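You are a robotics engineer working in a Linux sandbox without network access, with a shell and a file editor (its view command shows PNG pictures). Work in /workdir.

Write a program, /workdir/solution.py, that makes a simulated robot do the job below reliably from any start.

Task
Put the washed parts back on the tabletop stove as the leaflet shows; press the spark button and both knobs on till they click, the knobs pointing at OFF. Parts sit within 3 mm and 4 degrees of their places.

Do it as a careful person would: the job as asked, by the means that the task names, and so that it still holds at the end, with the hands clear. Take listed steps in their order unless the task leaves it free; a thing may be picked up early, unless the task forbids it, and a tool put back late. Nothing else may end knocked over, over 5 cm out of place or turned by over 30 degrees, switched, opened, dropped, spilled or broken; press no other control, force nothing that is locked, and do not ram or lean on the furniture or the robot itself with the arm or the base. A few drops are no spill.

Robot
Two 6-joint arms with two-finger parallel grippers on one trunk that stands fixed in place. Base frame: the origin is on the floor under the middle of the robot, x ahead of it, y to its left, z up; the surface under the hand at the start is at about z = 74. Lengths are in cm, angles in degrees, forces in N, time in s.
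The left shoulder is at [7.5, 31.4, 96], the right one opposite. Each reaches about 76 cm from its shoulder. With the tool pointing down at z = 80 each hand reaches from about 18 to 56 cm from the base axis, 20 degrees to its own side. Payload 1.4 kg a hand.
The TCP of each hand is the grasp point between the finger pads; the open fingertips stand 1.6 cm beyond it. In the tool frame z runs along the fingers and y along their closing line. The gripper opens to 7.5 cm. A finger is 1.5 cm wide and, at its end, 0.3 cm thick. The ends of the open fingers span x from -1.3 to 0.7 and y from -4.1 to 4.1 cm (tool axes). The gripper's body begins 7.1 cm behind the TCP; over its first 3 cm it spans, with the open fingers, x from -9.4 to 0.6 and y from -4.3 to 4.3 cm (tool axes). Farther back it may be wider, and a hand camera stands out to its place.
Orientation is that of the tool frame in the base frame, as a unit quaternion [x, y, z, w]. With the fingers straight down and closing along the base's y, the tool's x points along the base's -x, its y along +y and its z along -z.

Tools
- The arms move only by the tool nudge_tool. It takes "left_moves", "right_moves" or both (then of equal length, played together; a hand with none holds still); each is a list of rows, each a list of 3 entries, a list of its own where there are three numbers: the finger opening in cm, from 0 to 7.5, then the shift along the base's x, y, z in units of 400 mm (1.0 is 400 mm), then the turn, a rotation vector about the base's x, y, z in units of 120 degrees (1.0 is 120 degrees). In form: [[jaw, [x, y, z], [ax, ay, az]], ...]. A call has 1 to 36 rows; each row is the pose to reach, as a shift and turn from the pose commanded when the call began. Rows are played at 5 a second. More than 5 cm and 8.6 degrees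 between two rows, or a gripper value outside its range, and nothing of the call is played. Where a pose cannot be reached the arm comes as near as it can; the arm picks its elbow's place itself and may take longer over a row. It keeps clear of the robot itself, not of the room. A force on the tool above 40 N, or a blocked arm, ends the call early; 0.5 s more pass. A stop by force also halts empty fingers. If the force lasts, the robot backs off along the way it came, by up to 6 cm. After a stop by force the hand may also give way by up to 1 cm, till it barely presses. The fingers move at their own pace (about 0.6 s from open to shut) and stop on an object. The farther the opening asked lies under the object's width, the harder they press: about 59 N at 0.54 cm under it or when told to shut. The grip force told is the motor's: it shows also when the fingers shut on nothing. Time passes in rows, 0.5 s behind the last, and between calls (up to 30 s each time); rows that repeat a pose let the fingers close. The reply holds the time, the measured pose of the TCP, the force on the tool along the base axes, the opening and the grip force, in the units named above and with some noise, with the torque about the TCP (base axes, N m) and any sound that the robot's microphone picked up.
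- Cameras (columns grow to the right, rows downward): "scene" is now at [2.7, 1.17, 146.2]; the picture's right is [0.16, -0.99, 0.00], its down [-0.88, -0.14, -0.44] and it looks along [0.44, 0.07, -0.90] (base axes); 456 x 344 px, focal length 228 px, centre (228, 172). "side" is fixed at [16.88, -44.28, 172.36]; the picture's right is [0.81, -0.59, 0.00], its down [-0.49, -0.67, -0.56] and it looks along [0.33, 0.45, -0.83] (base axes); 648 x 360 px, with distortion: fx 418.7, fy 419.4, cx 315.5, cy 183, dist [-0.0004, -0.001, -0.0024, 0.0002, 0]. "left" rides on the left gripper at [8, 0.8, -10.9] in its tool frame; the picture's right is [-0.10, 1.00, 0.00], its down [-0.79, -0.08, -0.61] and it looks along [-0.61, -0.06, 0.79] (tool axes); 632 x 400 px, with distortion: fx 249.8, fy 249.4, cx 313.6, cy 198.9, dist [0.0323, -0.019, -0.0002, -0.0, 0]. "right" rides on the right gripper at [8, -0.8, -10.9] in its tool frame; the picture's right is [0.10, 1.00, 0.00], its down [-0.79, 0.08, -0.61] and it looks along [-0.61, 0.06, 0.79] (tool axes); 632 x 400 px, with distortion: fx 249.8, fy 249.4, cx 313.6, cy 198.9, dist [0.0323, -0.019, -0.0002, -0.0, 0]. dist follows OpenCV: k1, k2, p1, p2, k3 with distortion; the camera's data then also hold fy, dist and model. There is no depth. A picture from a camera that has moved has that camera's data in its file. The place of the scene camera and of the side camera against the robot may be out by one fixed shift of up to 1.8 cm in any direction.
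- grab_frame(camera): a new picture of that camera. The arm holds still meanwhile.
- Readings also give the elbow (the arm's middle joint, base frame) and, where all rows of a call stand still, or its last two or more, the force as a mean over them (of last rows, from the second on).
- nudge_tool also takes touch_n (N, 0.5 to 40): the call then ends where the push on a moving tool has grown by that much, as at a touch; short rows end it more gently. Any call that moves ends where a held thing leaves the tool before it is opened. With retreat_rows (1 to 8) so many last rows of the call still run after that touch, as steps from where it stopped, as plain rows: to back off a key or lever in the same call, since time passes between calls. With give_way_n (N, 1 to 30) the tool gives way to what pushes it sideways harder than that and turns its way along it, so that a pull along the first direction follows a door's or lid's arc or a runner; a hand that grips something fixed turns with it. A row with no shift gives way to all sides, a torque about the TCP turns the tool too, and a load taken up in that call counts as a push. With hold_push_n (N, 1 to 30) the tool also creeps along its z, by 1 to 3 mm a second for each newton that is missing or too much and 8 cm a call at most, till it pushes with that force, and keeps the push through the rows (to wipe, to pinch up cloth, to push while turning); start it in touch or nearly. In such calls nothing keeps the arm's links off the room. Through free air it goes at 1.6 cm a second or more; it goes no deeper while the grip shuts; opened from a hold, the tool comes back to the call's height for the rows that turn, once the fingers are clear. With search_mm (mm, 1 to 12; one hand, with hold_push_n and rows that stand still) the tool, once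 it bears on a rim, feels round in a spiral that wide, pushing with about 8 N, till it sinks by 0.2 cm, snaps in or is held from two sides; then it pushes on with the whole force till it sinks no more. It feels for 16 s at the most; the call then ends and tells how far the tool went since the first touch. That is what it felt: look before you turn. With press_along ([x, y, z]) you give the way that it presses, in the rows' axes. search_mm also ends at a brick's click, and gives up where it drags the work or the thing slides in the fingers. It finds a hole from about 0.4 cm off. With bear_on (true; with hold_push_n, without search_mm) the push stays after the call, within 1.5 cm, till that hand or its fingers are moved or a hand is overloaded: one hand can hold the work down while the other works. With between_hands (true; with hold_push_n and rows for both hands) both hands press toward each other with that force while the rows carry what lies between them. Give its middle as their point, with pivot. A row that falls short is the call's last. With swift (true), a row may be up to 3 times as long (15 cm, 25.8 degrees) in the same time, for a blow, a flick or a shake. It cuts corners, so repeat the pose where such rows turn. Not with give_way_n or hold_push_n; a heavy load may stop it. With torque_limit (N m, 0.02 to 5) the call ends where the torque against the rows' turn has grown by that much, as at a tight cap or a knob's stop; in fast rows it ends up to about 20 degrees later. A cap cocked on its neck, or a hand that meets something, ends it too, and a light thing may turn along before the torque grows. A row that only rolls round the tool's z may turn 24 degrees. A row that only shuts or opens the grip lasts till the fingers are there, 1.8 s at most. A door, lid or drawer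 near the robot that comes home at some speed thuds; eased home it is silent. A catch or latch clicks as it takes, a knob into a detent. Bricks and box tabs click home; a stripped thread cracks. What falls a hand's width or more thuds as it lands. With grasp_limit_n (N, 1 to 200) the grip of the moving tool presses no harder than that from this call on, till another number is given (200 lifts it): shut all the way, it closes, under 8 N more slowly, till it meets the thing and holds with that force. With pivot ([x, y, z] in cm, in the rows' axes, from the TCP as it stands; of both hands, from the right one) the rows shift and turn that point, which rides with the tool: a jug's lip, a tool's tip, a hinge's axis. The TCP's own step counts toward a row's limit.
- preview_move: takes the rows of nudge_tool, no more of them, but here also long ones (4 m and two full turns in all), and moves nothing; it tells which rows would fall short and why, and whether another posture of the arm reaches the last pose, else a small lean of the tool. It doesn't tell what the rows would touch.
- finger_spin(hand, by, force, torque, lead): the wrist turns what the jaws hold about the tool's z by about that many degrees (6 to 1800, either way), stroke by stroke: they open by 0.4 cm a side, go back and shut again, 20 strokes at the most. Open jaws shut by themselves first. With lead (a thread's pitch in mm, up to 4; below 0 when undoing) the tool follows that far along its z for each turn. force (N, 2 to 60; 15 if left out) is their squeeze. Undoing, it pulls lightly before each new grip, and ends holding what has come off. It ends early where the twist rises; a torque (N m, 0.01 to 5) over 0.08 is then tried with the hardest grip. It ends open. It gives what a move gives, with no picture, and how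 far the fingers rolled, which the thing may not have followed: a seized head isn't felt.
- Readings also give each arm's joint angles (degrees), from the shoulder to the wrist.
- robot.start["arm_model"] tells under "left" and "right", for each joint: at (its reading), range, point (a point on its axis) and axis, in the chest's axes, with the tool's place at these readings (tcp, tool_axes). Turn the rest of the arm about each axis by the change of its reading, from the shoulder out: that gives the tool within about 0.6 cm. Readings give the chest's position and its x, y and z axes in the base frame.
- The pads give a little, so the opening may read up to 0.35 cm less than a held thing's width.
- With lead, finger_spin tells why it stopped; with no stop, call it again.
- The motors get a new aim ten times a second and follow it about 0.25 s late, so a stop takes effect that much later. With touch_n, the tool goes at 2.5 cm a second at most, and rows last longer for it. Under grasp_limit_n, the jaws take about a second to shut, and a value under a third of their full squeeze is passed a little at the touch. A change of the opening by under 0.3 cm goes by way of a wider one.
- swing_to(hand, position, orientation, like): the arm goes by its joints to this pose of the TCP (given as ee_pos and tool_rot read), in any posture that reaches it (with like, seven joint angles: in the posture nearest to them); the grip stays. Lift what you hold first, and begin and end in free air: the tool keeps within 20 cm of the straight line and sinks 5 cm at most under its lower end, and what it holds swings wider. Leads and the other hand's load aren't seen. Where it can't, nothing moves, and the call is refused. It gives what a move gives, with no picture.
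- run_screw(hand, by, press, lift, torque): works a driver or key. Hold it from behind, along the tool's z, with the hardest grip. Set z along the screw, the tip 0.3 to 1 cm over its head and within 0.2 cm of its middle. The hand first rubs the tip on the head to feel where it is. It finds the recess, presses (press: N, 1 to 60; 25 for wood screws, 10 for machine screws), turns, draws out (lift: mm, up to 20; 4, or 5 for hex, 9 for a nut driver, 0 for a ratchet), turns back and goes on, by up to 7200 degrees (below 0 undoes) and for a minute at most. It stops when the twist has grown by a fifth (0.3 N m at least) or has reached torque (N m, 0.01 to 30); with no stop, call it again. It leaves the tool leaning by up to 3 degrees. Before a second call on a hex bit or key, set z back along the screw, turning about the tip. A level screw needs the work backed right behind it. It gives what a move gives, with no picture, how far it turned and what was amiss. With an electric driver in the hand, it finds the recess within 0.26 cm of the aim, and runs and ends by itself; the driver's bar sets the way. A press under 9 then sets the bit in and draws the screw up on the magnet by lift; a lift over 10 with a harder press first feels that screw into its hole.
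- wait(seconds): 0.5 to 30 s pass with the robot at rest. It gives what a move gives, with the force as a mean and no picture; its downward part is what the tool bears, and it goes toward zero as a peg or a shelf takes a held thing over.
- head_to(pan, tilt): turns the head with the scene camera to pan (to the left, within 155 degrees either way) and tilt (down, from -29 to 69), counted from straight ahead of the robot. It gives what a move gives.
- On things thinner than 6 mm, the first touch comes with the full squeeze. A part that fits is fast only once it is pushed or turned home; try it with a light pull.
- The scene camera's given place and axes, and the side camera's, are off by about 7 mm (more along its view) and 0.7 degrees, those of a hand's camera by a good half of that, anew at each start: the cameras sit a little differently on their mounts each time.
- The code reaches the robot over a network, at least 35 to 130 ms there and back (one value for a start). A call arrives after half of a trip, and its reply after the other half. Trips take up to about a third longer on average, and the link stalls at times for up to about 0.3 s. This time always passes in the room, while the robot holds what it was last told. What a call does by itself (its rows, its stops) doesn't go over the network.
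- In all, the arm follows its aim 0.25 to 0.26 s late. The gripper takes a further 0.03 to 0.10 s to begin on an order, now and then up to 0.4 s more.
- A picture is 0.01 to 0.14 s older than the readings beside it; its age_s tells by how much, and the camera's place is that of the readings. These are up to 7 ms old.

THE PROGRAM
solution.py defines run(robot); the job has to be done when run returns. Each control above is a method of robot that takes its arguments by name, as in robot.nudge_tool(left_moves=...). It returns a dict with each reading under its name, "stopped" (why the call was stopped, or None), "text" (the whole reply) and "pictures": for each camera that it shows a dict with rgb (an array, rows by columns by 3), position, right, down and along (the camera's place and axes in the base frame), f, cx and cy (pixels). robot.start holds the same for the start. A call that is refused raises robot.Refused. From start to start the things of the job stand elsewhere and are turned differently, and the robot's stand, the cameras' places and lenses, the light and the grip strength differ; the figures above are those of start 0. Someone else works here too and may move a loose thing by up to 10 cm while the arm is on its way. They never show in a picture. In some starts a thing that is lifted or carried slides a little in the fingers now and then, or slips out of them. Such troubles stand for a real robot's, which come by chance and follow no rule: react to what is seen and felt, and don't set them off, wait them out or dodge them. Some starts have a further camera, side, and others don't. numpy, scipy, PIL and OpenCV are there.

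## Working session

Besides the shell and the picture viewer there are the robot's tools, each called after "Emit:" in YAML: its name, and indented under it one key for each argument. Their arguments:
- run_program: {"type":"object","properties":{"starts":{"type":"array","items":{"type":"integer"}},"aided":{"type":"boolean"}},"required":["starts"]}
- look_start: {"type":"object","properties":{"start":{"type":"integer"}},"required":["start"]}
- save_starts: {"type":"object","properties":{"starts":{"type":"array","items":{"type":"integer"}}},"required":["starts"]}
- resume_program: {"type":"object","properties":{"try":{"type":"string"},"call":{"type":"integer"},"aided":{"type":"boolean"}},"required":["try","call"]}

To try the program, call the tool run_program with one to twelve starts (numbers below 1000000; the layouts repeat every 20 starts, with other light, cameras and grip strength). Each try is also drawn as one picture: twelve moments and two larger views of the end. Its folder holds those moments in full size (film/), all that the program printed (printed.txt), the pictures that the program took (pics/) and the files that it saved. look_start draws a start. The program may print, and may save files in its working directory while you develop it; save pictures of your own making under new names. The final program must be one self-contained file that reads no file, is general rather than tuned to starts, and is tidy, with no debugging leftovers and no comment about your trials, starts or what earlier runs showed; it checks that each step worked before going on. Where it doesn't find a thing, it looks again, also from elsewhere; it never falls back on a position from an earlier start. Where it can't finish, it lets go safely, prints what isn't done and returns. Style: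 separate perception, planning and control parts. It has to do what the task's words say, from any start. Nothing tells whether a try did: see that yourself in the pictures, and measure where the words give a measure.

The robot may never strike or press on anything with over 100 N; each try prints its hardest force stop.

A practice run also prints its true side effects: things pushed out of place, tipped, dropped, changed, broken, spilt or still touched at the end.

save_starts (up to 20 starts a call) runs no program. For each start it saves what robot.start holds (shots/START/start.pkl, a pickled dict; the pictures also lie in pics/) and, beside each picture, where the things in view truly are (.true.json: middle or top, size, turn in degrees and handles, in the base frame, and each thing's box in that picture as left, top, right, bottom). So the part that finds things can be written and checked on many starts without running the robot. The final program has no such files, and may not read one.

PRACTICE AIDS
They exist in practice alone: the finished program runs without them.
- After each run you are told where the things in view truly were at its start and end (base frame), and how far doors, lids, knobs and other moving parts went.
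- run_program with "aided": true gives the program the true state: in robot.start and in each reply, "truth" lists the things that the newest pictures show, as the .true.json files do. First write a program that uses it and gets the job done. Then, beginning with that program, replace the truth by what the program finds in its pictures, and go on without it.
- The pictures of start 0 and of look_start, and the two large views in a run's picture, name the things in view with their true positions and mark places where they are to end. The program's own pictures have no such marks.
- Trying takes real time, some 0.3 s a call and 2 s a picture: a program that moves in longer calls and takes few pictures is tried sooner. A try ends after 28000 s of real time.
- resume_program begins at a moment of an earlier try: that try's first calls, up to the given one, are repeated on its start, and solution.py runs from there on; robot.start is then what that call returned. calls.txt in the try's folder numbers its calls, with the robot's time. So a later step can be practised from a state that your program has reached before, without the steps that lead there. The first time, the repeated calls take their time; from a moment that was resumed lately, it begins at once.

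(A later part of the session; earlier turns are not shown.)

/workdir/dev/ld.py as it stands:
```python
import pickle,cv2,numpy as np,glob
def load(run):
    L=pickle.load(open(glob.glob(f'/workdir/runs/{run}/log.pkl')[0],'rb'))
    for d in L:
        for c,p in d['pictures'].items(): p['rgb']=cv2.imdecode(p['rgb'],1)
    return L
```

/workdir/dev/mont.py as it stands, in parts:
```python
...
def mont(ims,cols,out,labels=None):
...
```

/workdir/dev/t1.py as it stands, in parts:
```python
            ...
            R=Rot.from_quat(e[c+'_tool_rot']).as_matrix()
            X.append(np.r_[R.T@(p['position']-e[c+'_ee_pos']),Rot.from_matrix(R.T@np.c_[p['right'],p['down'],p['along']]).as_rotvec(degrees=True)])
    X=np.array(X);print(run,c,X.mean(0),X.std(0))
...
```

```bash
mkdir -p /workdir/src && cd /workdir && cat > src/a_geometry.py <<'E'
"""Reassemble the tabletop stove in the order of its leaflet.

Lengths are in cm, angles in degrees unless a name says otherwise. A pose is a 4 x 4 matrix.
"""
from dataclasses import dataclass, field

import cv2
import numpy as np
from scipy.spatial import ConvexHull
from scipy.spatial.transform import Rotation

# ======================================================================================
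# Geometry
# ======================================================================================

UP = np.array([0.0, 0.0, 1.0])


def pose(rotation=None, position=(0.0, 0.0, 0.0)):
    T = np.eye(4)
    if rotation is not None:
        T[:3, :3] = rotation
    T[:3, 3] = position
    return T


def turn(axis, degrees):
    """Rotation matrix about x (0), y (1) or z (2)."""
    c, s = np.cos(np.radians(degrees)), np.sin(np.radians(degrees))
    i, j = (axis + 1) % 3, (axis + 2) % 3
    R = np.eye(3)
    R[i, i], R[i, j], R[j, i], R[j, j] = c, -s, s, c
    return R


def upright(x, y, z, yaw=0.0):
    return pose(turn(2, yaw), (x, y, z))


def shifted(T, offset):
    return pose(T[:3, :3], T[:3, 3] + offset)


def inverse(T):
    return pose(T[:3, :3].T, -T[:3, :3].T @ T[:3, 3])


def carry(T, points):
    return np.asarray(points, float) @ T[:3, :3].T + T[:3, 3]


def from_rotvec(radians):
    return cv2.Rodrigues(np.asarray(radians, float))[0]


def to_rotvec(R):
    return Rotation.from_matrix(R).as_rotvec()


def displaced(T, step):
    """T turned about its own origin (radians, outer axes) and then shifted."""
    return pose(from_rotvec(step[:3]) @ T[:3, :3], T[:3, 3] + step[3:])


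def displacement(T, origin):
    """The step that takes `origin` to T; the inverse of displaced()."""
    return np.r_[to_rotvec(T[:3, :3] @ origin[:3, :3].T), T[:3, 3] - origin[:3, 3]]


def unit(v):
    return v / np.maximum(np.linalg.norm(v, axis=-1, keepdims=True), 1e-9)


def wrap(degrees, period=360.0):
    return (degrees + period / 2) % period - period / 2


def yaw_of(T):
    return np.degrees(np.arctan2(T[1, 0] - T[0, 1], T[0, 0] + T[1, 1]))


def lean_of(T):
    return np.degrees(np.arccos(np.clip(T[2, 2], -1, 1)))


def gap_between(a, b):
    """Horizontal distance between the origins of two poses."""
    return float(np.hypot(*(a[:2, 3] - b[:2, 3])))


def spread(turn_deg, shift_cm):
    """Standard deviations of a pose: about x, y, z, then along x, y, z."""
    return np.r_[np.radians(np.broadcast_to(turn_deg, 3)), np.broadcast_to(shift_cm, 3)]


E
cat > src/b_shapes.py <<'E'
# ======================================================================================
# Shapes: solids with the edges that a camera sees on them
# ======================================================================================

class Drum:
    """An upright cylinder, with a bore or without."""

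    def __init__(self, radius, z0, z1, bore=0.0, at=(0.0, 0.0)):
        self.radius, self.z0, self.z1, self.bore, self.at = radius, z0, z1, bore, np.array(at)

    def blocks(self, points, eye):
        """For each point, whether the solid stands between it and the eye."""
        ray = eye - points
        rise = np.where(np.abs(ray[:, 2]) < 1e-9, 1e-9, ray[:, 2])
        ta, tb = (self.z0 - points[:, 2]) / rise, (self.z1 - points[:, 2]) / rise
        t0, t1 = np.maximum(np.minimum(ta, tb), 0), np.minimum(np.maximum(ta, tb), 1)
        start, flat = points[:, :2] - self.at, ray[:, :2]
        nearest = np.clip(-(start * flat).sum(1) / np.maximum((flat * flat).sum(1), 1e-9), t0, t1)
        r0, r1, least = (np.hypot(*(start + t[:, None] * flat).T) for t in (t0, t1, nearest))
        return (t0 < t1) & (least < self.radius) & (np.maximum(r0, r1) > self.bore)

    def distance(self, points):
        """Signed distance of points from the solid."""
        r = np.hypot(*(points[:, :2] - self.at).T)
        across = np.maximum(r - self.radius, self.bore - r) if self.bore else r - self.radius
        along = np.maximum(self.z0 - points[:, 2], points[:, 2] - self.z1)
        return np.maximum(across, along)


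class Block:
    """The convex hull of some corners."""

    def __init__(self, corners, grow=0.0):
        self.planes = np.unique(ConvexHull(corners).equations.round(6), axis=0) - [0, 0, 0, grow]

    def blocks(self, points, eye):
        a = points @ self.planes[:, :3].T + self.planes[:, 3]
        b = self.planes[:, :3] @ eye + self.planes[:, 3]
        t = a / np.where(np.abs(a - b) < 1e-9, 1e-9, a - b)
        enter = np.where(a > 0, np.where(b > 0, 2.0, t), 0.0).max(1)
        leave = np.where((a <= 0) & (b > 0), t, 1.0).min(1)
        return enter < leave

    def distance(self, points):
        return (points @ self.planes[:, :3].T + self.planes[:, 3]).max(1)


class Shape:
    """Sample points on the edges of a body, and the solids that hide things behind it.

    An edge lies between two faces and may be rounded. `tone` says how the body compares with
    its background along its outline: darker (-1), lighter (1) or either (0).
    """

    SKIN = 0.03

    def __init__(self, tone=0, spacing=0.25):
        self.tone, self.spacing = tone, spacing
        self.solids, self.marks = [], []
        self.edges = np.zeros((0, 18))

    def _add(self, centre, tangent, face0, face1, rounding, length, side=0, weight=1.0, tone=None,
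             crease=1.0):
        n = len(centre)
        vectors = [np.broadcast_to(v, (n, 3)) for v in (centre, tangent, face0, face1)]
        numbers = [rounding, side, weight, self.tone if tone is None else tone, length / n, crease]
        self.edges = np.vstack([self.edges, np.hstack(vectors + [np.tile(numbers, (n, 1))])])
        return self

    def rim(self, radius, z, facing0, facing1, rounding=0.0, at=(0.0, 0.0), **look):
        """A circular edge; its faces look outward (0), up (90), inward (180) or down (-90)."""
        n = int(np.clip(2 * np.pi * radius / self.spacing, 16, 96))
        a = np.linspace(0, 2 * np.pi, n, endpoint=False) + 0.01
        out = np.c_[np.cos(a), np.sin(a), np.zeros(n)]
        f0, f1 = (np.cos(f) * out + np.sin(f) * UP for f in np.radians([facing0, facing1]))
        inset = rounding * (f0 + f1) / (1 + (f0 * f1).sum(1, keepdims=True))
        return self._add(radius * out + [*at, z] - inset, np.cross(UP, out), f0, f1, rounding,
                         2 * np.pi * radius, **look)

    def line(self, start, end, face0, face1, rounding=0.0, spacing=None, **look):
        start, end, f0, f1 = (np.array(v, float) for v in (start, end, face0, face1))
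        length = np.linalg.norm(end - start)
        n = int(max(2, length / (spacing or self.spacing)))
        centre = start + np.outer((np.arange(n) + 0.5) / n, end - start)
        f0, f1 = unit(f0), unit(f1)
        return self._add(centre - rounding * (f0 + f1) / (1 + f0 @ f1), unit(end - start), f0, f1,
                         rounding, length, **look)

    def flanks(self, radius, z0, z1, at=(0.0, 0.0), **look):
        """The two outlines of a cylinder's wall."""
        n = int(max(2, (z1 - z0) / self.spacing))
        axis = np.array([[*at, z] for z in z0 + (z1 - z0) * (np.arange(n) + 0.5) / n])
        for side in (-1, 1):
            self._add(axis, UP, UP, UP, radius, z1 - z0, side, **look)
        return self

    def fill(self, radius, z0, z1, bore=0.0, rounding=0.0, at=(0.0, 0.0)):
        skin = self.SKIN + 0.32 * rounding
        self.solids.append(Drum(radius - skin, z0 + self.SKIN, z1 - skin, bore and bore + skin, at))
        return self

    def drum(self, radius, z0, z1, bore=0.0, rounding=0.0, at=(0.0, 0.0), foot=1.0, **look):
        """A cylinder or tube; `foot` weighs its lower edge."""
        self.rim(radius, z1, 0, 90, rounding, at, **look)
        self.flanks(radius, z0 + rounding, z1 - rounding, at, **look)
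        if foot:
            self.rim(radius, z0, -90, 0, 0.0, at, **{**look, 'weight': foot})
        if bore:
            self.rim(bore, z1, 90, 180, 0.0, at, **look)
        return self.fill(radius, z0, z1, bore, rounding, at)

    def prism(self, outline, thickness, frame, rounding=0.0, **look):
        """A convex outline (x, z; anticlockwise) drawn out along y, then placed by `frame`."""
        outline = np.array(outline, float)
        along = np.roll(outline, -1, 0) - outline
        faces = np.c_[along[:, 1], np.zeros(len(outline)), -along[:, 0]] @ frame[:3, :3].T
        sides = [carry(frame, np.insert(outline, 1, s * thickness / 2, 1)) for s in (-1, 1)]
        for i in range(len(outline)):
            self.line(sides[0][i], sides[1][i], faces[i - 1], faces[i], rounding, **look)
            for s, corners in zip((-1, 1), sides):
                self.line(corners[i - 1], corners[i], faces[i - 1], s * frame[:3, 1], rounding,
                          **look)
        self.solids.append(Block(np.vstack(sides), -self.SKIN - 0.35 * rounding))
        return self

    def blocks(self, points, eye):
        hidden = np.zeros(len(points), bool)
        for solid in self.solids:
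            hidden |= solid.blocks(points, eye)
        return hidden

    def distance(self, points):
        return np.min([solid.distance(points) for solid in self.solids], 0)

    def facing(self, eye):
        """The edges that face an eye at this place in the shape's frame."""
        e = self.edges
        centre, tangent, face0, face1 = e[:, 0:3], e[:, 3:6], e[:, 6:9], e[:, 9:12]
        rounding, side, weight, tone, length, crease = e[:, 12:].T
        sight = unit(eye - centre)
        seen0, seen1 = (face0 * sight).sum(1) > 0, (face1 * sight).sum(1) > 0
        outline = (seen0 != seen1) | (side != 0)
        middle, grazing = unit(face0 + face1), unit(np.cross(tangent, sight))
        grazing *= np.where(side != 0, side, np.sign((grazing * middle).sum(1)))[:, None]
        points = centre + rounding[:, None] * np.where(outline[:, None], grazing, middle)
        weight = weight * np.where(outline, 1.0, crease)
        keep = np.flatnonzero((outline | (seen0 & seen1)) & (weight > 0))
        keep = keep[~self.blocks(points[keep], eye)]
        return Edges(points[keep], tangent[keep], grazing[keep], weight[keep],
                     (tone * outline)[keep], length[keep], keep)


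@dataclass
class Edges:
    """Edge points of one shape as seen from one place, in the shape's frame."""
    points: np.ndarray
    tangent: np.ndarray
    outward: np.ndarray
    weight: np.ndarray
    tone: np.ndarray
    length: np.ndarray
    index: np.ndarray

    def only(self, keep):
        return Edges(*(values[keep] for values in vars(self).values()))


E
cat > src/d_vision.py <<'E'
# ======================================================================================
# Perception: pictures, and fitting shapes to their edges
# ======================================================================================

class View:
    """A picture with its lens, the camera's best known pose and what hides things in it."""

    def __init__(self, picture):
        self.rgb = picture['rgb'].astype(np.float32)
        self.height, self.width = self.rgb.shape[:2]
        self.focal = np.array([picture['f'], picture.get('fy', picture['f'])])
        self.centre = np.array([picture['cx'], picture['cy']]) - PIXEL_ORIGIN
        self.distortion = np.array(picture.get('dist', np.zeros(5)), float)
        axes = np.c_[picture['right'], picture['down'], picture['along']]
        self.stated = pose(Rotation.from_matrix(axes).as_matrix(), picture['position'])
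        self.camera = self.stated
        self.screens = []    # (shape, pose in the camera's frame): the gripper

    def pixels(self, points):
        """Pixels of points given in the camera's frame."""
        xy = points[..., :2] / np.maximum(points[..., 2:], 0.5)
        k1, k2, p1, p2, _ = self.distortion
        x, y = xy[..., 0], xy[..., 1]
        r2 = np.minimum(x * x + y * y, 2.6)
        gain = 1 + r2 * (k1 + k2 * r2)
        bent = np.stack([x * gain + 2 * p1 * x * y + p2 * (r2 + 2 * x * x),
                         y * gain + 2 * p2 * x * y + p1 * (r2 + 2 * y * y)], -1)
        return bent * self.focal + self.centre

    def project(self, points):
        return self.pixels(carry(inverse(self.camera), points))

    def inside(self, pixels, border=3):
        return ((pixels > border) & (pixels < [self.width - 1 - border, self.height - 1 - border])).all(-1)

    def sample(self, pixels, image=None):
        maps = pixels.astype(np.float32).reshape(len(pixels), -1, 2)
        values = cv2.remap(self.rgb if image is None else image, maps, None, cv2.INTER_CUBIC,
                           borderMode=cv2.BORDER_REPLICATE)
        return values.reshape(pixels.shape[:-1] + (-1,))

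    def open_to(self, points, others=()):
        """Which points (camera frame) are in the picture and hidden by nothing."""
        free = self.inside(self.pixels(points)) & (points[:, 2] > 1)
        for shape, T in [*self.screens, *others]:
            if free.any():
                back = inverse(T)
                free[free] = ~shape.blocks(carry(back, points[free]), back[:3, 3])
        return free

    def edges_of(self, shape, T, others=()):
        """Visible edges of a shape at pose T in the camera's frame."""
        edges = shape.facing(inverse(T)[:3, 3])
        return edges.only(self.open_to(carry(T, edges.points), others))

    def trace(self, edges, T):
        """Pixels of edge points, outward normals there, and pixels of edge for each point."""
        points = carry(T, edges.points)
        pixels = self.pixels(points)
        along = (self.pixels(points + 0.01 * edges.tangent @ T[:3, :3].T) - pixels) / 0.01
        out = self.pixels(points + 0.01 * edges.outward @ T[:3, :3].T) - pixels
        normal = unit(along)[:, ::-1] * [1, -1]
        normal *= np.where((normal * out).sum(1) < 0, -1, 1)[:, None]
        return pixels, normal, np.linalg.norm(along, axis=1) * edges.length

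    def contrast(self, pixels, normal, tone, offsets):
        """Edge strength at evenly spaced offsets along the normals: absolute and relative."""
        step = offsets[1] - offsets[0]
        half = max(1, round(0.7 / step))
        wide = np.r_[offsets[0] + step * np.arange(-half, 0), offsets,
                     offsets[-1] + step * np.arange(1, half + 1)]
        line = pixels[:, None] + wide[:, None] * normal[:, None]
        aside = 1.2 * (normal[:, ::-1] * [1, -1])[:, None]
        colour = (self.sample(line) + self.sample(line + aside) + self.sample(line - aside)) / 3
        change = (colour[:, 2 * half:] - colour[:, :-2 * half]) / (2 * half * step)
        grey = change.mean(2)
        strength = np.sqrt(grey ** 2 + 2 * ((change - grey[..., None]) ** 2).sum(2))
        strength *= np.where(grey * tone[:, None] > 0, 0.25, 1.0)
        return strength, strength / (colour[:, half:-half].mean(2) + 30)

    def match(self, pixels, normal, tone, reach):
        """Offset of the picture's edge from each point along its normal, and its clarity."""
        step = 0.5 if reach < 5 else 1.0
        offsets = np.arange(-reach - step, reach + 1.5 * step, step)
        strength, relative = self.contrast(pixels, normal, tone, offsets)
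        before, here, after = strength[:, :-2], strength[:, 1:-1], strength[:, 2:]
        clarity = np.where((here >= before) & (here > after), clearness(relative[:, 1:-1]), 0)
        merit = clarity * here ** 0.3 * np.exp(-0.7 * (offsets[1:-1] / reach) ** 2)
        at = np.arange(len(pixels)), merit.argmax(1)
        bend = np.minimum(before[at] - 2 * here[at] + after[at], -1e-6)
        fine = np.clip(0.5 * (before[at] - after[at]) / bend, -0.5, 0.5)
        return offsets[1:-1][at[1]] + step * fine, clarity[at]

    def find_mark(self, T, mark, others=()):
        """The middle of a printed mark (x, y, half sizes) on the plane z = 0 of frame T."""
        x, y, half_x, half_y = mark
        xs, ys = np.meshgrid(x + np.linspace(-half_x, half_x, 24), y + np.linspace(-half_y, half_y, 56),
                             indexing='ij')
        grid = carry(T, np.stack([xs, ys, np.zeros_like(xs)], -1))
        if not self.open_to(grid[[0, 12, -1]][:, [0, 14, 28, 42, -1]].reshape(-1, 3), others).all():
            return None
        patch = self.sample(self.pixels(grid))[..., 1]
        paper = np.linspace(patch[:2].mean(0), patch[-2:].mean(0), 24)
        ink = np.clip(1 - patch / (paper + 1), 0, 1)
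        if ink.max() < 0.12 or ink[:, [0, -1]].max() > 0.35 * ink.max():
            return None
        ink = np.clip(ink - 0.1 * ink.max(), 0, None)
        return self.pixels((grid * ink[..., None]).sum((0, 1)) / ink.sum())


PIXEL_ORIGIN = 0.0


def clearness(relative):
    """From 0 for grain to 1 for a plain edge."""
    return relative ** 2 / (relative ** 2 + 0.03 ** 2)


@dataclass
class Fit:
    pose: np.ndarray          # of the shape, in the base frame
    covariance: np.ndarray    # of that pose, as for displaced()
    information: np.ndarray   # what the picture alone tells about it
    support: float            # share of the visible edges that the picture bears out
    seen: float               # pixels of visible edge


def fit_pose(view, bodies, guess, sigma, reaches=(6, 4, 2.5, 2, 2), others=(), start=None):
    """Fit rigidly joined bodies [(shape, pose in the joint frame)] to the picture.

    `guess` is the expected pose of the joint frame, `sigma` its spread (or covariance), and
    `others` are further (shape, pose) in the base frame that may stand in the way.
    """
    prior = np.linalg.inv(sigma) if np.ndim(sigma) == 2 else np.diag(np.asarray(sigma) ** -2.0)
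    to_camera = inverse(view.camera)
    screens = [(shape, to_camera @ T) for shape, T in others]
    T = guess if start is None else start
    information, support, seen = np.zeros((6, 6)), 0.0, 0.0
    for reach in reaches:
        rows = measure_edges(view, bodies, to_camera @ T, screens, reach)
        if rows is None:
            return Fit(T, np.linalg.inv(prior), np.zeros((6, 6)), 0.0, 0.0)
        points, normal, target, weight, clarity = rows
        for _ in range(3):
            world = carry(T, points)
            pixels = view.project(world)
            miss = ((target - pixels) * normal).sum(1)
            slope = np.stack([((view.project(world + 0.01 * axis) - pixels) * normal).sum(1) / 0.01
                              for axis in np.eye(3)], 1)
            J = np.c_[np.cross(world - T[:3, 3], slope), slope]
            inlier = 1 / (1 + (miss / max(0.6, 0.35 * reach)) ** 2) ** 2
            w = weight * clarity * inlier / 0.5 ** 2
            information = J.T @ (J * w[:, None])
            T = displaced(T, np.linalg.solve(information + prior,
                                             J.T @ (w * miss) - prior @ displacement(T, guess)))
        seen = 8 * weight.sum()
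        support = (weight * clarity / (1 + (miss / 1.2) ** 4)).sum() / weight.sum()
    return Fit(T, np.linalg.inv(information + prior), information, float(support), float(seen))


def measure_edges(view, bodies, T, screens, reach):
    """Where the picture shows the bodies' edges and marks; T and screens in the camera's frame."""
    placed = [(shape, T @ local) for shape, local in bodies]
    rows = []
    for i, (shape, local) in enumerate(bodies):
        others = placed[:i] + placed[i + 1:] + screens
        edges = view.edges_of(shape, placed[i][1], others)
        if len(edges.points):
            pixels, normal, extent = view.trace(edges, placed[i][1])
            offset, clarity = view.match(pixels, normal, edges.tone, reach)
            rows.append((carry(local, edges.points), normal, pixels + offset[:, None] * normal,
                         edges.weight * np.minimum(extent / 8, 1), clarity))
        for mark in shape.marks if reach < 5 else ():
            found = view.find_mark(placed[i][1], mark, others)
            if found is not None:
                rows.append((carry(local, [[*mark[:2], 0]] * 2), np.eye(2), np.array([found] * 2),
                             np.full(2, 3.0), np.ones(2)))
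    return [np.concatenate(column) for column in zip(*rows)] if rows else None


E
cat > dev/ba.py <<'E'
"""development only: bundle adjustment of model dimensions from edges"""
import sys,os; sys.path.insert(0,'/workdir/dev')
from ld import *; from mont import mont
import glob
for f in sorted(glob.glob('/workdir/src/*.py')):
    exec(compile(open(f).read(),f,'exec'))
np.set_printoptions(precision=3,suppress=True,linewidth=170)
def draw(view,items,scale=2,others=(),flip=True,crop=None,gamma=.7,color=(255,0,255)):
    im=cv2.resize((255*(view.rgb[...,::-1]/255)**gamma).astype('u1'),None,fx=scale,fy=scale,interpolation=cv2.INTER_CUBIC)
    C=inverse(view.camera); pl=[(s,C@T) for s,T in items]; oth=[(s,C@T) for s,T in others]
    for i,(s,T) in enumerate(pl):
        e=view.edges_of(s,T,pl[:i]+pl[i+1:]+oth)
        for u in view.pixels(carry(T,e.points)):
            cv2.circle(im,tuple(np.round(((u+.5)*scale-.5)*8).astype(int)),6 if scale>1.5 else 3,color,-1,cv2.LINE_AA,3)
        for m in s.marks:
            u=view.pixels(carry(T,[*m[:2],0])); cv2.circle(im,tuple(np.round(((u+.5)*scale-.5)*8).astype(int)),12,(0,255,0),-1,cv2.LINE_AA,3)
    if crop is not None:
        u=view.project(crop[0]); x,y=(u*scale).astype(int); h=int(crop[1]*scale)
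        im=cv2.copyMakeBorder(im,h+2000,h+2000,h+2000,h+2000,0)[y+2000:y+2000+2*h,x+2000:x+2000+2*h]
    return im[::-1,::-1].copy() if flip else im

def bundle(make,params,free,obs,iters=(3,2,2,1.5,1.5),psig=.3,verbose=True):
    """make(params,o)->Shape; obs: dicts with view, T (shape pose in base), guess, sigma"""
    params=dict(params); p0=dict(params)
    for reach in iters:
        H=np.eye(len(free))/psig**2; g=np.array([(p0[k]-params[k]) for k in free])/psig**2; back=[];tot=[];cache={}
        for o in obs:
            key=o.get('key')
            if key not in cache: cache[key]=(make(params,o),[make({**params,k:params[k]+1e-4},o) for k in free])
            s,ds=cache[key]
            v=o['view'];T=o['T'];Tc=inverse(v.camera)@T
            oth=[(a,inverse(v.camera)@b) for a,b in o.get('others',())]
            e=v.edges_of(s,Tc,oth)
            if len(e.points)<10: back.append(None);continue
            px,n,ext=v.trace(e,Tc); off,cl=v.match(px,n,e.tone,reach)
            P=e.points; w=e.weight*np.minimum(ext/8,1)*cl
            dP=[]
            for d in ds:
                if len(d.edges)!=len(s.edges): dP.append(0*P);continue
                d0=d.solids; d.solids=[]; f=d.facing(inverse(Tc)[:3,3]); d.solids=d0
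                full=np.full((len(d.edges),3),np.nan); full[f.index]=f.points
                x=np.nan_to_num((full[e.index]-P)/1e-4); x[np.abs(x).max(1)>30]=0; dP.append(x)
            for j,m in enumerate(s.marks):
                fm=v.find_mark(Tc,m,oth+[(s,Tc)][:0])
                if fm is None: continue
                q=np.array([[*m[:2],0]]*2); P=np.r_[P,q]; n=np.r_[n,np.eye(2)]; off=np.r_[off,fm-v.pixels(carry(Tc,q[0]))]; w=np.r_[w,3,3]
                dP=[np.r_[x,(np.array([[*d.marks[j][:2],0]]*2)-q)/1e-4] for x,d in zip(dP,ds)]
            W=carry(T,P); px=v.project(W)
            sl=np.stack([((v.project(W+.01*a)-px)*n).sum(1)/.01 for a in np.eye(3)],1)
            J=np.c_[np.cross(W-T[:3,3],sl),sl]; G=np.stack([(x@T[:3,:3].T*sl).sum(1) for x in dP],1)
            w0=w.copy(); w=w/(1+(off/max(.6,.35*reach))**2)**2/.25
            pr=np.diag(o['sigma']**-2.)
            A=J.T@(J*w[:,None])+pr; a=J.T@(w*off)-pr@displacement(T,o['guess']); B=J.T@(G*w[:,None])
            Ai=np.linalg.inv(A); H+=G.T@(G*w[:,None])-B.T@Ai@B; g+=G.T@(w*off)-B.T@Ai@a
            back.append((Ai,a,B)); tot.append(off[cl.size and w0>.1]); o['med']=np.median(np.abs(off[w0>.05])) if (w0>.05).any() else 9
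        d=np.linalg.solve(H,g)
        for k,x in zip(free,d): params[k]+=x
        for o,b in zip(obs,back):
            if b: o['T']=displaced(o['T'],b[0]@(b[1]-b[2]@d))
        if verbose: print('reach',reach,'median',np.median(np.abs(np.concatenate(tot))).round(3))
    sd=np.sqrt(np.diag(np.linalg.inv(H)))
    print(', '.join(f'{k}={params[k]:.3f}' for k in free)); print(' sd',sd)
    return params
E
cat > dev/g1.py <<'E'
exec(open('/workdir/dev/ba.py').read())
MOUNT={'left':pose(from_rotvec(np.radians([-28.46,-31.37,91.76])),[8.0,.78,-11.06]),'right':pose(from_rotvec(np.radians([-30.57,-27.73,81.07])),[8.05,-.8,-10.81])}
FP=dict(tx=.6,tz=1.6,ty=.27,bx=-1.0,bz=1.6,kx=.75,ky=.7,kz=-1.4,ux=-7,uz=-6,uy=0.05,iy=0.0,ax=-.3,ay=2.8,az=-4.2,cx=.5,cy=2.5,cz=-5.1,mx=-2.6,mz=-1,my=0.0)
def fingers(P,o):
    s=Shape(tone=-1,spacing=.3); w=o['w']; sa=1 if o['hand']=='left' else -1
    for sg in(1,-1):
        f=lambda x,y,z:np.array([x,sg*(w/2+y),z])
        tip=f(P['tx'],P['ty'],P['tz']);k=f(P['kx'],P['ky'],P['kz'])
        k2=f(P['ax'],P['ay'],P['az']) if sg==sa else f(P['cx'],P['cy'],P['cz'])
        out=[-.3,sg,0.3];inn=[0,-sg,0]
        s.line(tip,k,[1,0,0],[-1,sg,0]).line(k,k2,[1,0,0],[-1,sg,0])
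        s.line(f(P['tx'],P['iy'],P['tz']),tip,[1,0,0],[0,0,1],spacing=.1)
        b=f(P['bx'],P['iy'],P['bz']);m=f(P['mx'],P['my'],P['mz'])
        s.line(f(P['tx'],P['iy'],P['tz']),b,inn,[0,0,1],spacing=.2).line(b,m,inn,[-1,0,1]).line(m,m+(f(P['ux'],P['uy'],P['uz'])-m)*.6,inn,[-1,0,1])
    return s
obs=[]
def add(p,hand,w,name):
    v=View(p);v.camera=MOUNT[hand]
    o=dict(view=v,hand=hand,w=w,key=(hand,w),guess=np.eye(4),sigma=spread(.3,.3),name=name)
    s=fingers(FP,o);o['T']=fit_pose(v,[(s,np.eye(4))],np.eye(4),spread(.3,.4),(14,10,7,4,3)).pose; obs.append(o)
if __name__=='__main__':
  for run in('003_start2','003_start7'):
    L=load(run)
    for k,d in enumerate(L):
        if d['tag']=='finger':
            c=list(d['pictures'])[0]
            if L[k-1][c+'_grip_width']>1: add(d['pictures'][c],c,L[k-1][c+'_grip_width'],(run,k))
  for o in obs: print(o['name'],o['w'],displacement(o['T'],np.eye(4)))
  mont([draw(o['view'],[(fingers(FP,o),o['T'])],3,crop=([0,0,-1],130)) for o in obs[:1]+obs[2:3]+obs[4:5]+obs[6:7]],2,'v/a.png')
E
python3 dev/g1.py
```

```text
('003_start2', 7) 7.48 [ 0.003 -0.018 -0.004  0.099  0.232 -0.751]
('003_start2', 9) 5.0 [ 0.    -0.008  0.002  0.137  0.248 -0.818]
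('003_start2', 11) 2.49 [-0.007  0.     0.003  0.314  0.27  -1.099]
('003_start2', 15) 7.49 [ 0.003 -0.018 -0.004  0.089  0.231 -0.731]
('003_start2', 89) 7.49 [-0.008 -0.014  0.006 -0.181  0.054  0.584]
('003_start2', 91) 5.0 [-0.005 -0.006  0.001 -0.145  0.045  0.505]
('003_start2', 93) 2.48 [ 0.001  0.002 -0.003 -0.012  0.031  0.303]
('003_start2', 97) 7.49 [-0.008 -0.014  0.005 -0.182  0.052  0.589]
('003_start7', 7) 7.48 [ 0.006 -0.017 -0.003  0.181 -0.157 -0.402]
('003_start7', 9) 5.01 [-0.    -0.008  0.003  0.236 -0.116 -0.539]
('003_start7', 11) 2.5 [-0.007  0.001  0.005  0.442 -0.083 -0.883]
('003_start7', 15) 7.51 [ 0.006 -0.017 -0.003  0.153 -0.161 -0.362]
('003_start7', 89) 7.49 [-0.003 -0.017  0.004  0.053 -0.091  0.013]
('003_start7', 91) 5.0 [ 0.001 -0.008  0.     0.076 -0.098 -0.021]
('003_start7', 93) 2.52 [ 0.007  0.001 -0.006  0.147 -0.111 -0.153]
('003_start7', 97) 7.5 [-0.003 -0.017  0.004  0.045 -0.089  0.022]
```

View /workdir/v/a.png

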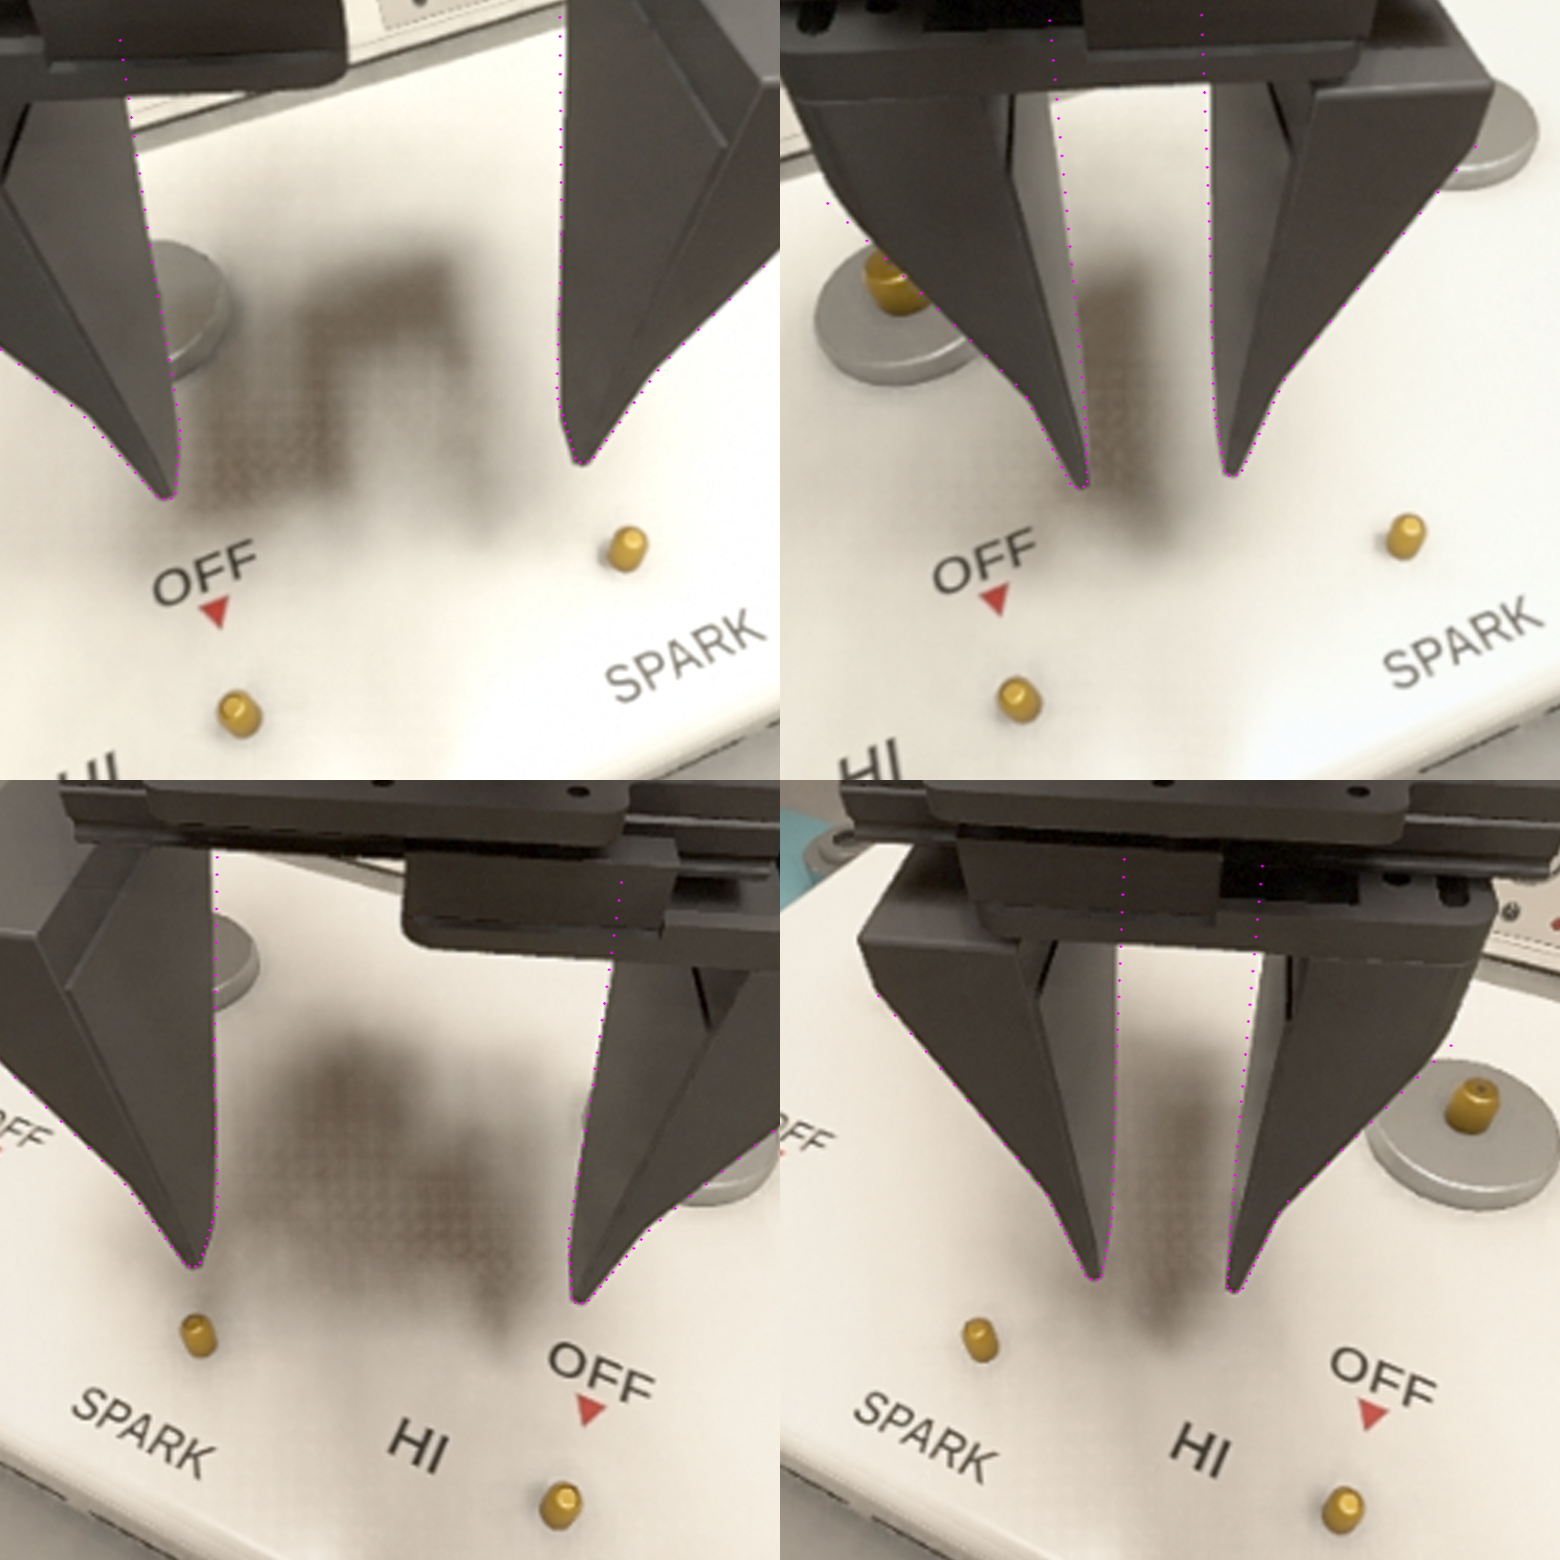

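```bash
cd /workdir && python3 - <<'E'
s=open('dev/ba.py').read()
s=s.replace("""            pr=np.diag(o['sigma']**-2.)
            A=J.T@(J*w[:,None])+pr; a=J.T@(w*off)-pr@displacement(T,o['guess']); B=J.T@(G*w[:,None])
            Ai=np.linalg.inv(A); H+=G.T@(G*w[:,None])-B.T@Ai@B; g+=G.T@(w*off)-B.T@Ai@a
            back.append((Ai,a,B)); tot""","""            pr=np.diag(o['sigma']**-2.); gk=o.get('group',id(o))
            if gk not in grp: grp[gk]=[pr.copy(),-pr@displacement(T,o['guess']),0]
            grp[gk][0]+=J.T@(J*w[:,None]); grp[gk][1]+=J.T@(w*off); grp[gk][2]=grp[gk][2]+J.T@(G*w[:,None])
            H+=G.T@(G*w[:,None]); g+=G.T@(w*off)
            tot""")
s=s.replace("back=[];tot=[]","grp={};tot=[]").replace("back.append(None);continue","continue")
s=s.replace("""        d=np.linalg.solve(H,g)
""","""        for A,a,B in grp.values(): Ai=np.linalg.inv(A); H-=B.T@Ai@B; g-=B.T@Ai@a
        d=np.linalg.solve(H,g)
""")
s=s.replace("""        for o,b in zip(obs,back):
            if b: o['T']=displaced(o['T'],b[0]@(b[1]-b[2]@d))""","""        for o in obs:
            b=grp.get(o.get('group',id(o)))
            if b: o['T']=displaced(o['T'],np.linalg.solve(b[0],b[1]-b[2]@d))""")
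open('dev/ba.py','w').write(s)
s=open('dev/g1.py').read()
s=s[:s.index("if __name__")]+'''if __name__=='__main__':
  for run in('003_start2','003_start7'):
    L=load(run)
    for k,d in enumerate(L):
        if d['tag']=='finger':
            c=list(d['pictures'])[0]
            if L[k-1][c+'_grip_width']>1:
                add(d['pictures'][c],c,L[k-1][c+'_grip_width'],(run,k)); obs[-1]['group']=(run,c); obs[-1]['T']=[o for o in obs if o['group']==(run,c)][0]['T']
  FP=bundle(fingers,FP,list(FP),obs,(4,4,3,3,2,2,2,2),psig=.5)
  n=len(obs)
  for i in range(20):
    s=pickle.load(open(f'shots/{i}/start.pkl','rb'))
    for c in('left','right'): add(s['pictures'][c],c,7.5,(i,c))
  FP=bundle(fingers,FP,list(FP),obs,(4,3,2,2,2,2,2),psig=.5)
  for o in obs: d=displacement(o['T'],np.eye(4)); print(o['name'],o['w'],np.degrees(d[:3]),d[3:],o['med'].round(2))
  for c in('left','right'):
    D=np.array([displacement(o['T'],np.eye(4)) for o in obs[n:] if o['hand']==c]); print(c,D.mean(0),D.std(0))
  pickle.dump(FP,open('dev/FP.pkl','wb'))
  mont([draw(o['view'],[(fingers(FP,o),o['T'])],3,crop=([0,0,-1],130)) for o in obs[:1]+obs[2:3]+obs[4:5]+obs[6:7]],2,'v/a.png')
'''
open('dev/g1.py','w').write(s)
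E
time python3 dev/g1.py
```

```text
reach 4 median 0.432
reach 4 median 0.198
reach 3 median 0.125
reach 3 median 0.107
reach 2 median 0.097
reach 2 median 0.089
reach 2 median 0.089
reach 2 median 0.091
tx=0.460, tz=1.536, ty=0.274, bx=-0.638, bz=1.592, kx=0.488, ky=0.745, kz=-1.199, ux=-7.262, uz=-5.738, uy=0.381, iy=0.012, ax=0.464, ay=2.143, az=-4.486, cx=0.517, cy=2.369, cz=-5.153, mx=-1.972, mz=0.037, my=0.008
 sd [0.121 0.131 0.012 0.127 0.133 0.121 0.014 0.131 0.354 0.382 0.031 0.009 0.123 0.203 0.461 0.124 0.198 0.463 0.152 0.165 0.009]
reach 4 median 0.079
reach 3 median 0.076
reach 2 median 0.076
reach 2 median 0.076
reach 2 median 0.076
reach 2 median 0.076
reach 2 median 0.076
tx=0.609, tz=1.495, ty=0.278, bx=-0.468, bz=1.522, kx=0.641, ky=0.744, kz=-1.233, ux=-7.122, uz=-5.865, uy=0.372, iy=0.010, ax=0.634, ay=2.119, az=-4.499, cx=0.676, cy=2.351, cz=-5.159, mx=-1.733, mz=0.088, my=0.006
 sd [0.047 0.051 0.009 0.051 0.053 0.046 0.01  0.051 0.339 0.374 0.027 0.007 0.052 0.196 0.461 0.053 0.192 0.463 0.069 0.075 0.007]
('003_start2', 7) 7.48 [-0.128  0.049  0.139] [ 0.007  0.24  -0.462] 0.08
('003_start2', 9) 5.0 [-0.128  0.049  0.139] [ 0.007  0.24  -0.462] 0.08
('003_start2', 11) 2.49 [-0.128  0.049  0.139] [ 0.007  0.24  -0.462] 0.09
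('003_start2', 15) 7.49 [-0.128  0.049  0.139] [ 0.007  0.24  -0.462] 0.06
('003_start2', 89) 7.49 [-0.118  0.106  0.272] [-0.27   0.065  0.865] 0.05
('003_start2', 91) 5.0 [-0.118  0.106  0.272] [-0.27   0.065  0.865] 0.06
('003_start2', 93) 2.48 [-0.118  0.106  0.272] [-0.27   0.065  0.865] 0.11
('003_start2', 97) 7.49 [-0.118  0.106  0.272] [-0.27   0.065  0.865] 0.05
('003_start7', 7) 7.48 [0.118 0.016 0.317] [ 0.077 -0.148 -0.101] 0.16
('003_start7', 9) 5.01 [0.118 0.016 0.317] [ 0.077 -0.148 -0.101] 0.11
('003_start7', 11) 2.5 [0.118 0.016 0.317] [ 0.077 -0.148 -0.101] 0.05
('003_start7', 15) 7.51 [0.118 0.016 0.317] [ 0.077 -0.148 -0.101] 0.09
('003_start7', 89) 7.49 [ 0.224 -0.047  0.101] [-0.044 -0.088  0.293] 0.1
('003_start7', 91) 5.0 [ 0.224 -0.047  0.101] [-0.044 -0.088  0.293] 0.09
('003_start7', 93) 2.52 [ 0.224 -0.047  0.101] [-0.044 -0.088  0.293] 0.13
('003_start7', 97) 7.5 [ 0.224 -0.047  0.101] [-0.044 -0.088  0.293] 0.13
(0, 'left') 7.5 [ 0.257  0.091 -0.019] [-0.3   -0.514 -0.292] 0.07
(0, 'right') 7.5 [0.236 0.295 0.041] [0.374 0.169 0.353] 0.08
(1, 'left') 7.5 [ 0.265 -0.017 -0.099] [ 0.386  0.084 -0.291] 0.07
(1, 'right') 7.5 [-0.263 -0.013  0.232] [ 0.169 -0.286  0.078] 0.11
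(2, 'left') 7.5 [-0.132  0.066  0.101] [-0.004  0.238 -0.438] 0.06
(2, 'right') 7.5 [-0.156  0.099  0.159] [-0.281  0.059  0.879] 0.06
(3, 'left') 7.5 [ 0.249 -0.015 -0.13 ] [-0.151  0.411 -0.077] 0.08
(3, 'right') 7.5 [0.126 0.124 0.075] [ 0.293 -0.275 -0.053] 0.06
(4, 'left') 7.5 [ 0.249  0.009 -0.004] [ 0.014  0.156 -0.38 ] 0.08
(4, 'right') 7.5 [0.323 0.106 0.231] [-0.494 -0.164  0.666] 0.11
(5, 'left') 7.5 [-0.153 -0.304  0.049] [-0.095  0.111  0.372] 0.06
(5, 'right') 7.5 [ 0.239 -0.162 -0.146] [ 0.238 -0.134 -0.49 ] 0.07
(6, 'left') 7.5 [ 0.174 -0.021 -0.051] [ 0.297 -0.105 -0.977] 0.5
(6, 'right') 7.5 [ 0.216 -0.491 -0.153] [ 0.481 -0.03  -0.257] 0.09
(7, 'left') 7.5 [0.046 0.022 0.186] [ 0.08  -0.155 -0.096] 0.06
(7, 'right') 7.5 [ 0.157 -0.126 -0.002] [-0.046 -0.087  0.287] 0.1
(8, 'left') 7.5 [ 0.272  0.091 -0.014] [ 0.191  0.273 -0.133] 0.06
(8, 'right') 7.5 [ 0.324 -0.076 -0.049] [-0.516 -0.029 -0.004] 0.08
(9, 'left') 7.5 [-0.014  0.133  0.196] [ 0.196 -0.079 -0.331] 0.05
(9, 'right') 7.5 [ 0.418 -0.103 -0.059] [ 0.014 -0.045 -0.343] 0.07
(10, 'left') 7.5 [-0.406 -0.041  0.282] [ 0.014  0.142 -0.45 ] 0.07
(10, 'right') 7.5 [0.048 0.195 0.027] [-0.027 -0.045  0.283] 0.07
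(11, 'left') 7.5 [ 0.15  -0.08   0.125] [ 0.584 -0.148 -0.401] 0.1
(11, 'right') 7.5 [ 0.08  -0.113 -0.299] [-0.303  0.188  0.265] 0.06
(12, 'left') 7.5 [-0.246  0.1    0.048] [ 0.192  0.296 -0.424] 0.07
(12, 'right') 7.5 [-0.008  0.159 -0.002] [0.222 0.147 0.293] 0.05
(13, 'left') 7.5 [-0.241  0.094  0.189] [ 0.214 -0.067 -0.376] 0.09
(13, 'right') 7.5 [-0.173  0.185 -0.042] [ 0.559 -0.027  0.345] 0.08
(14, 'left') 7.5 [ 0.236 -0.008 -0.039] [-0.507  0.272 -0.155] 0.06
(14, 'right') 7.5 [ 0.328  0.115 -0.016] [-0.298  0.21   0.068] 0.07
(15, 'left') 7.5 [-0.215 -0.105  0.18 ] [-0.173  0.054 -0.166] 0.11
(15, 'right') 7.5 [-0.016 -0.474 -0.023] [-0.133 -0.575  0.246] 0.09
(16, 'left') 7.5 [ 0.303 -0.048  0.046] [-0.386 -0.046 -0.242] 0.07
(16, 'right') 7.5 [ 0.    -0.083 -0.112] [-0.236  0.18   0.256] 0.05
(17, 'left') 7.5 [ 0.236 -0.137  0.027] [-0.043 -0.266 -0.336] 0.08
(17, 'right') 7.5 [-0.11  -0.138  0.076] [ 0.553  0.324 -0.533] 0.07
(18, 'left') 7.5 [0.114 0.139 0.047] [-0.529 -0.168  0.931] 0.27
(18, 'right') 7.5 [0.149 0.112 0.049] [ 0.222 -0.242  0.111] 0.04
(19, 'left') 7.5 [0.123 0.194 0.036] [-0.243  0.064  0.548] 0.06
(19, 'right') 7.5 [ 0.211  0.081 -0.063] [ 0.142 -0.141  0.577] 0.05
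left [ 0.001  0.     0.001 -0.013  0.028 -0.186] [0.004 0.002 0.002 0.286 0.218 0.395]
right [ 0.002 -0.    -0.     0.047 -0.04   0.151] [0.003 0.004 0.002 0.323 0.208 0.355]
real	0m12.165s
user	0m10.161s
sys	0m2.172s
```

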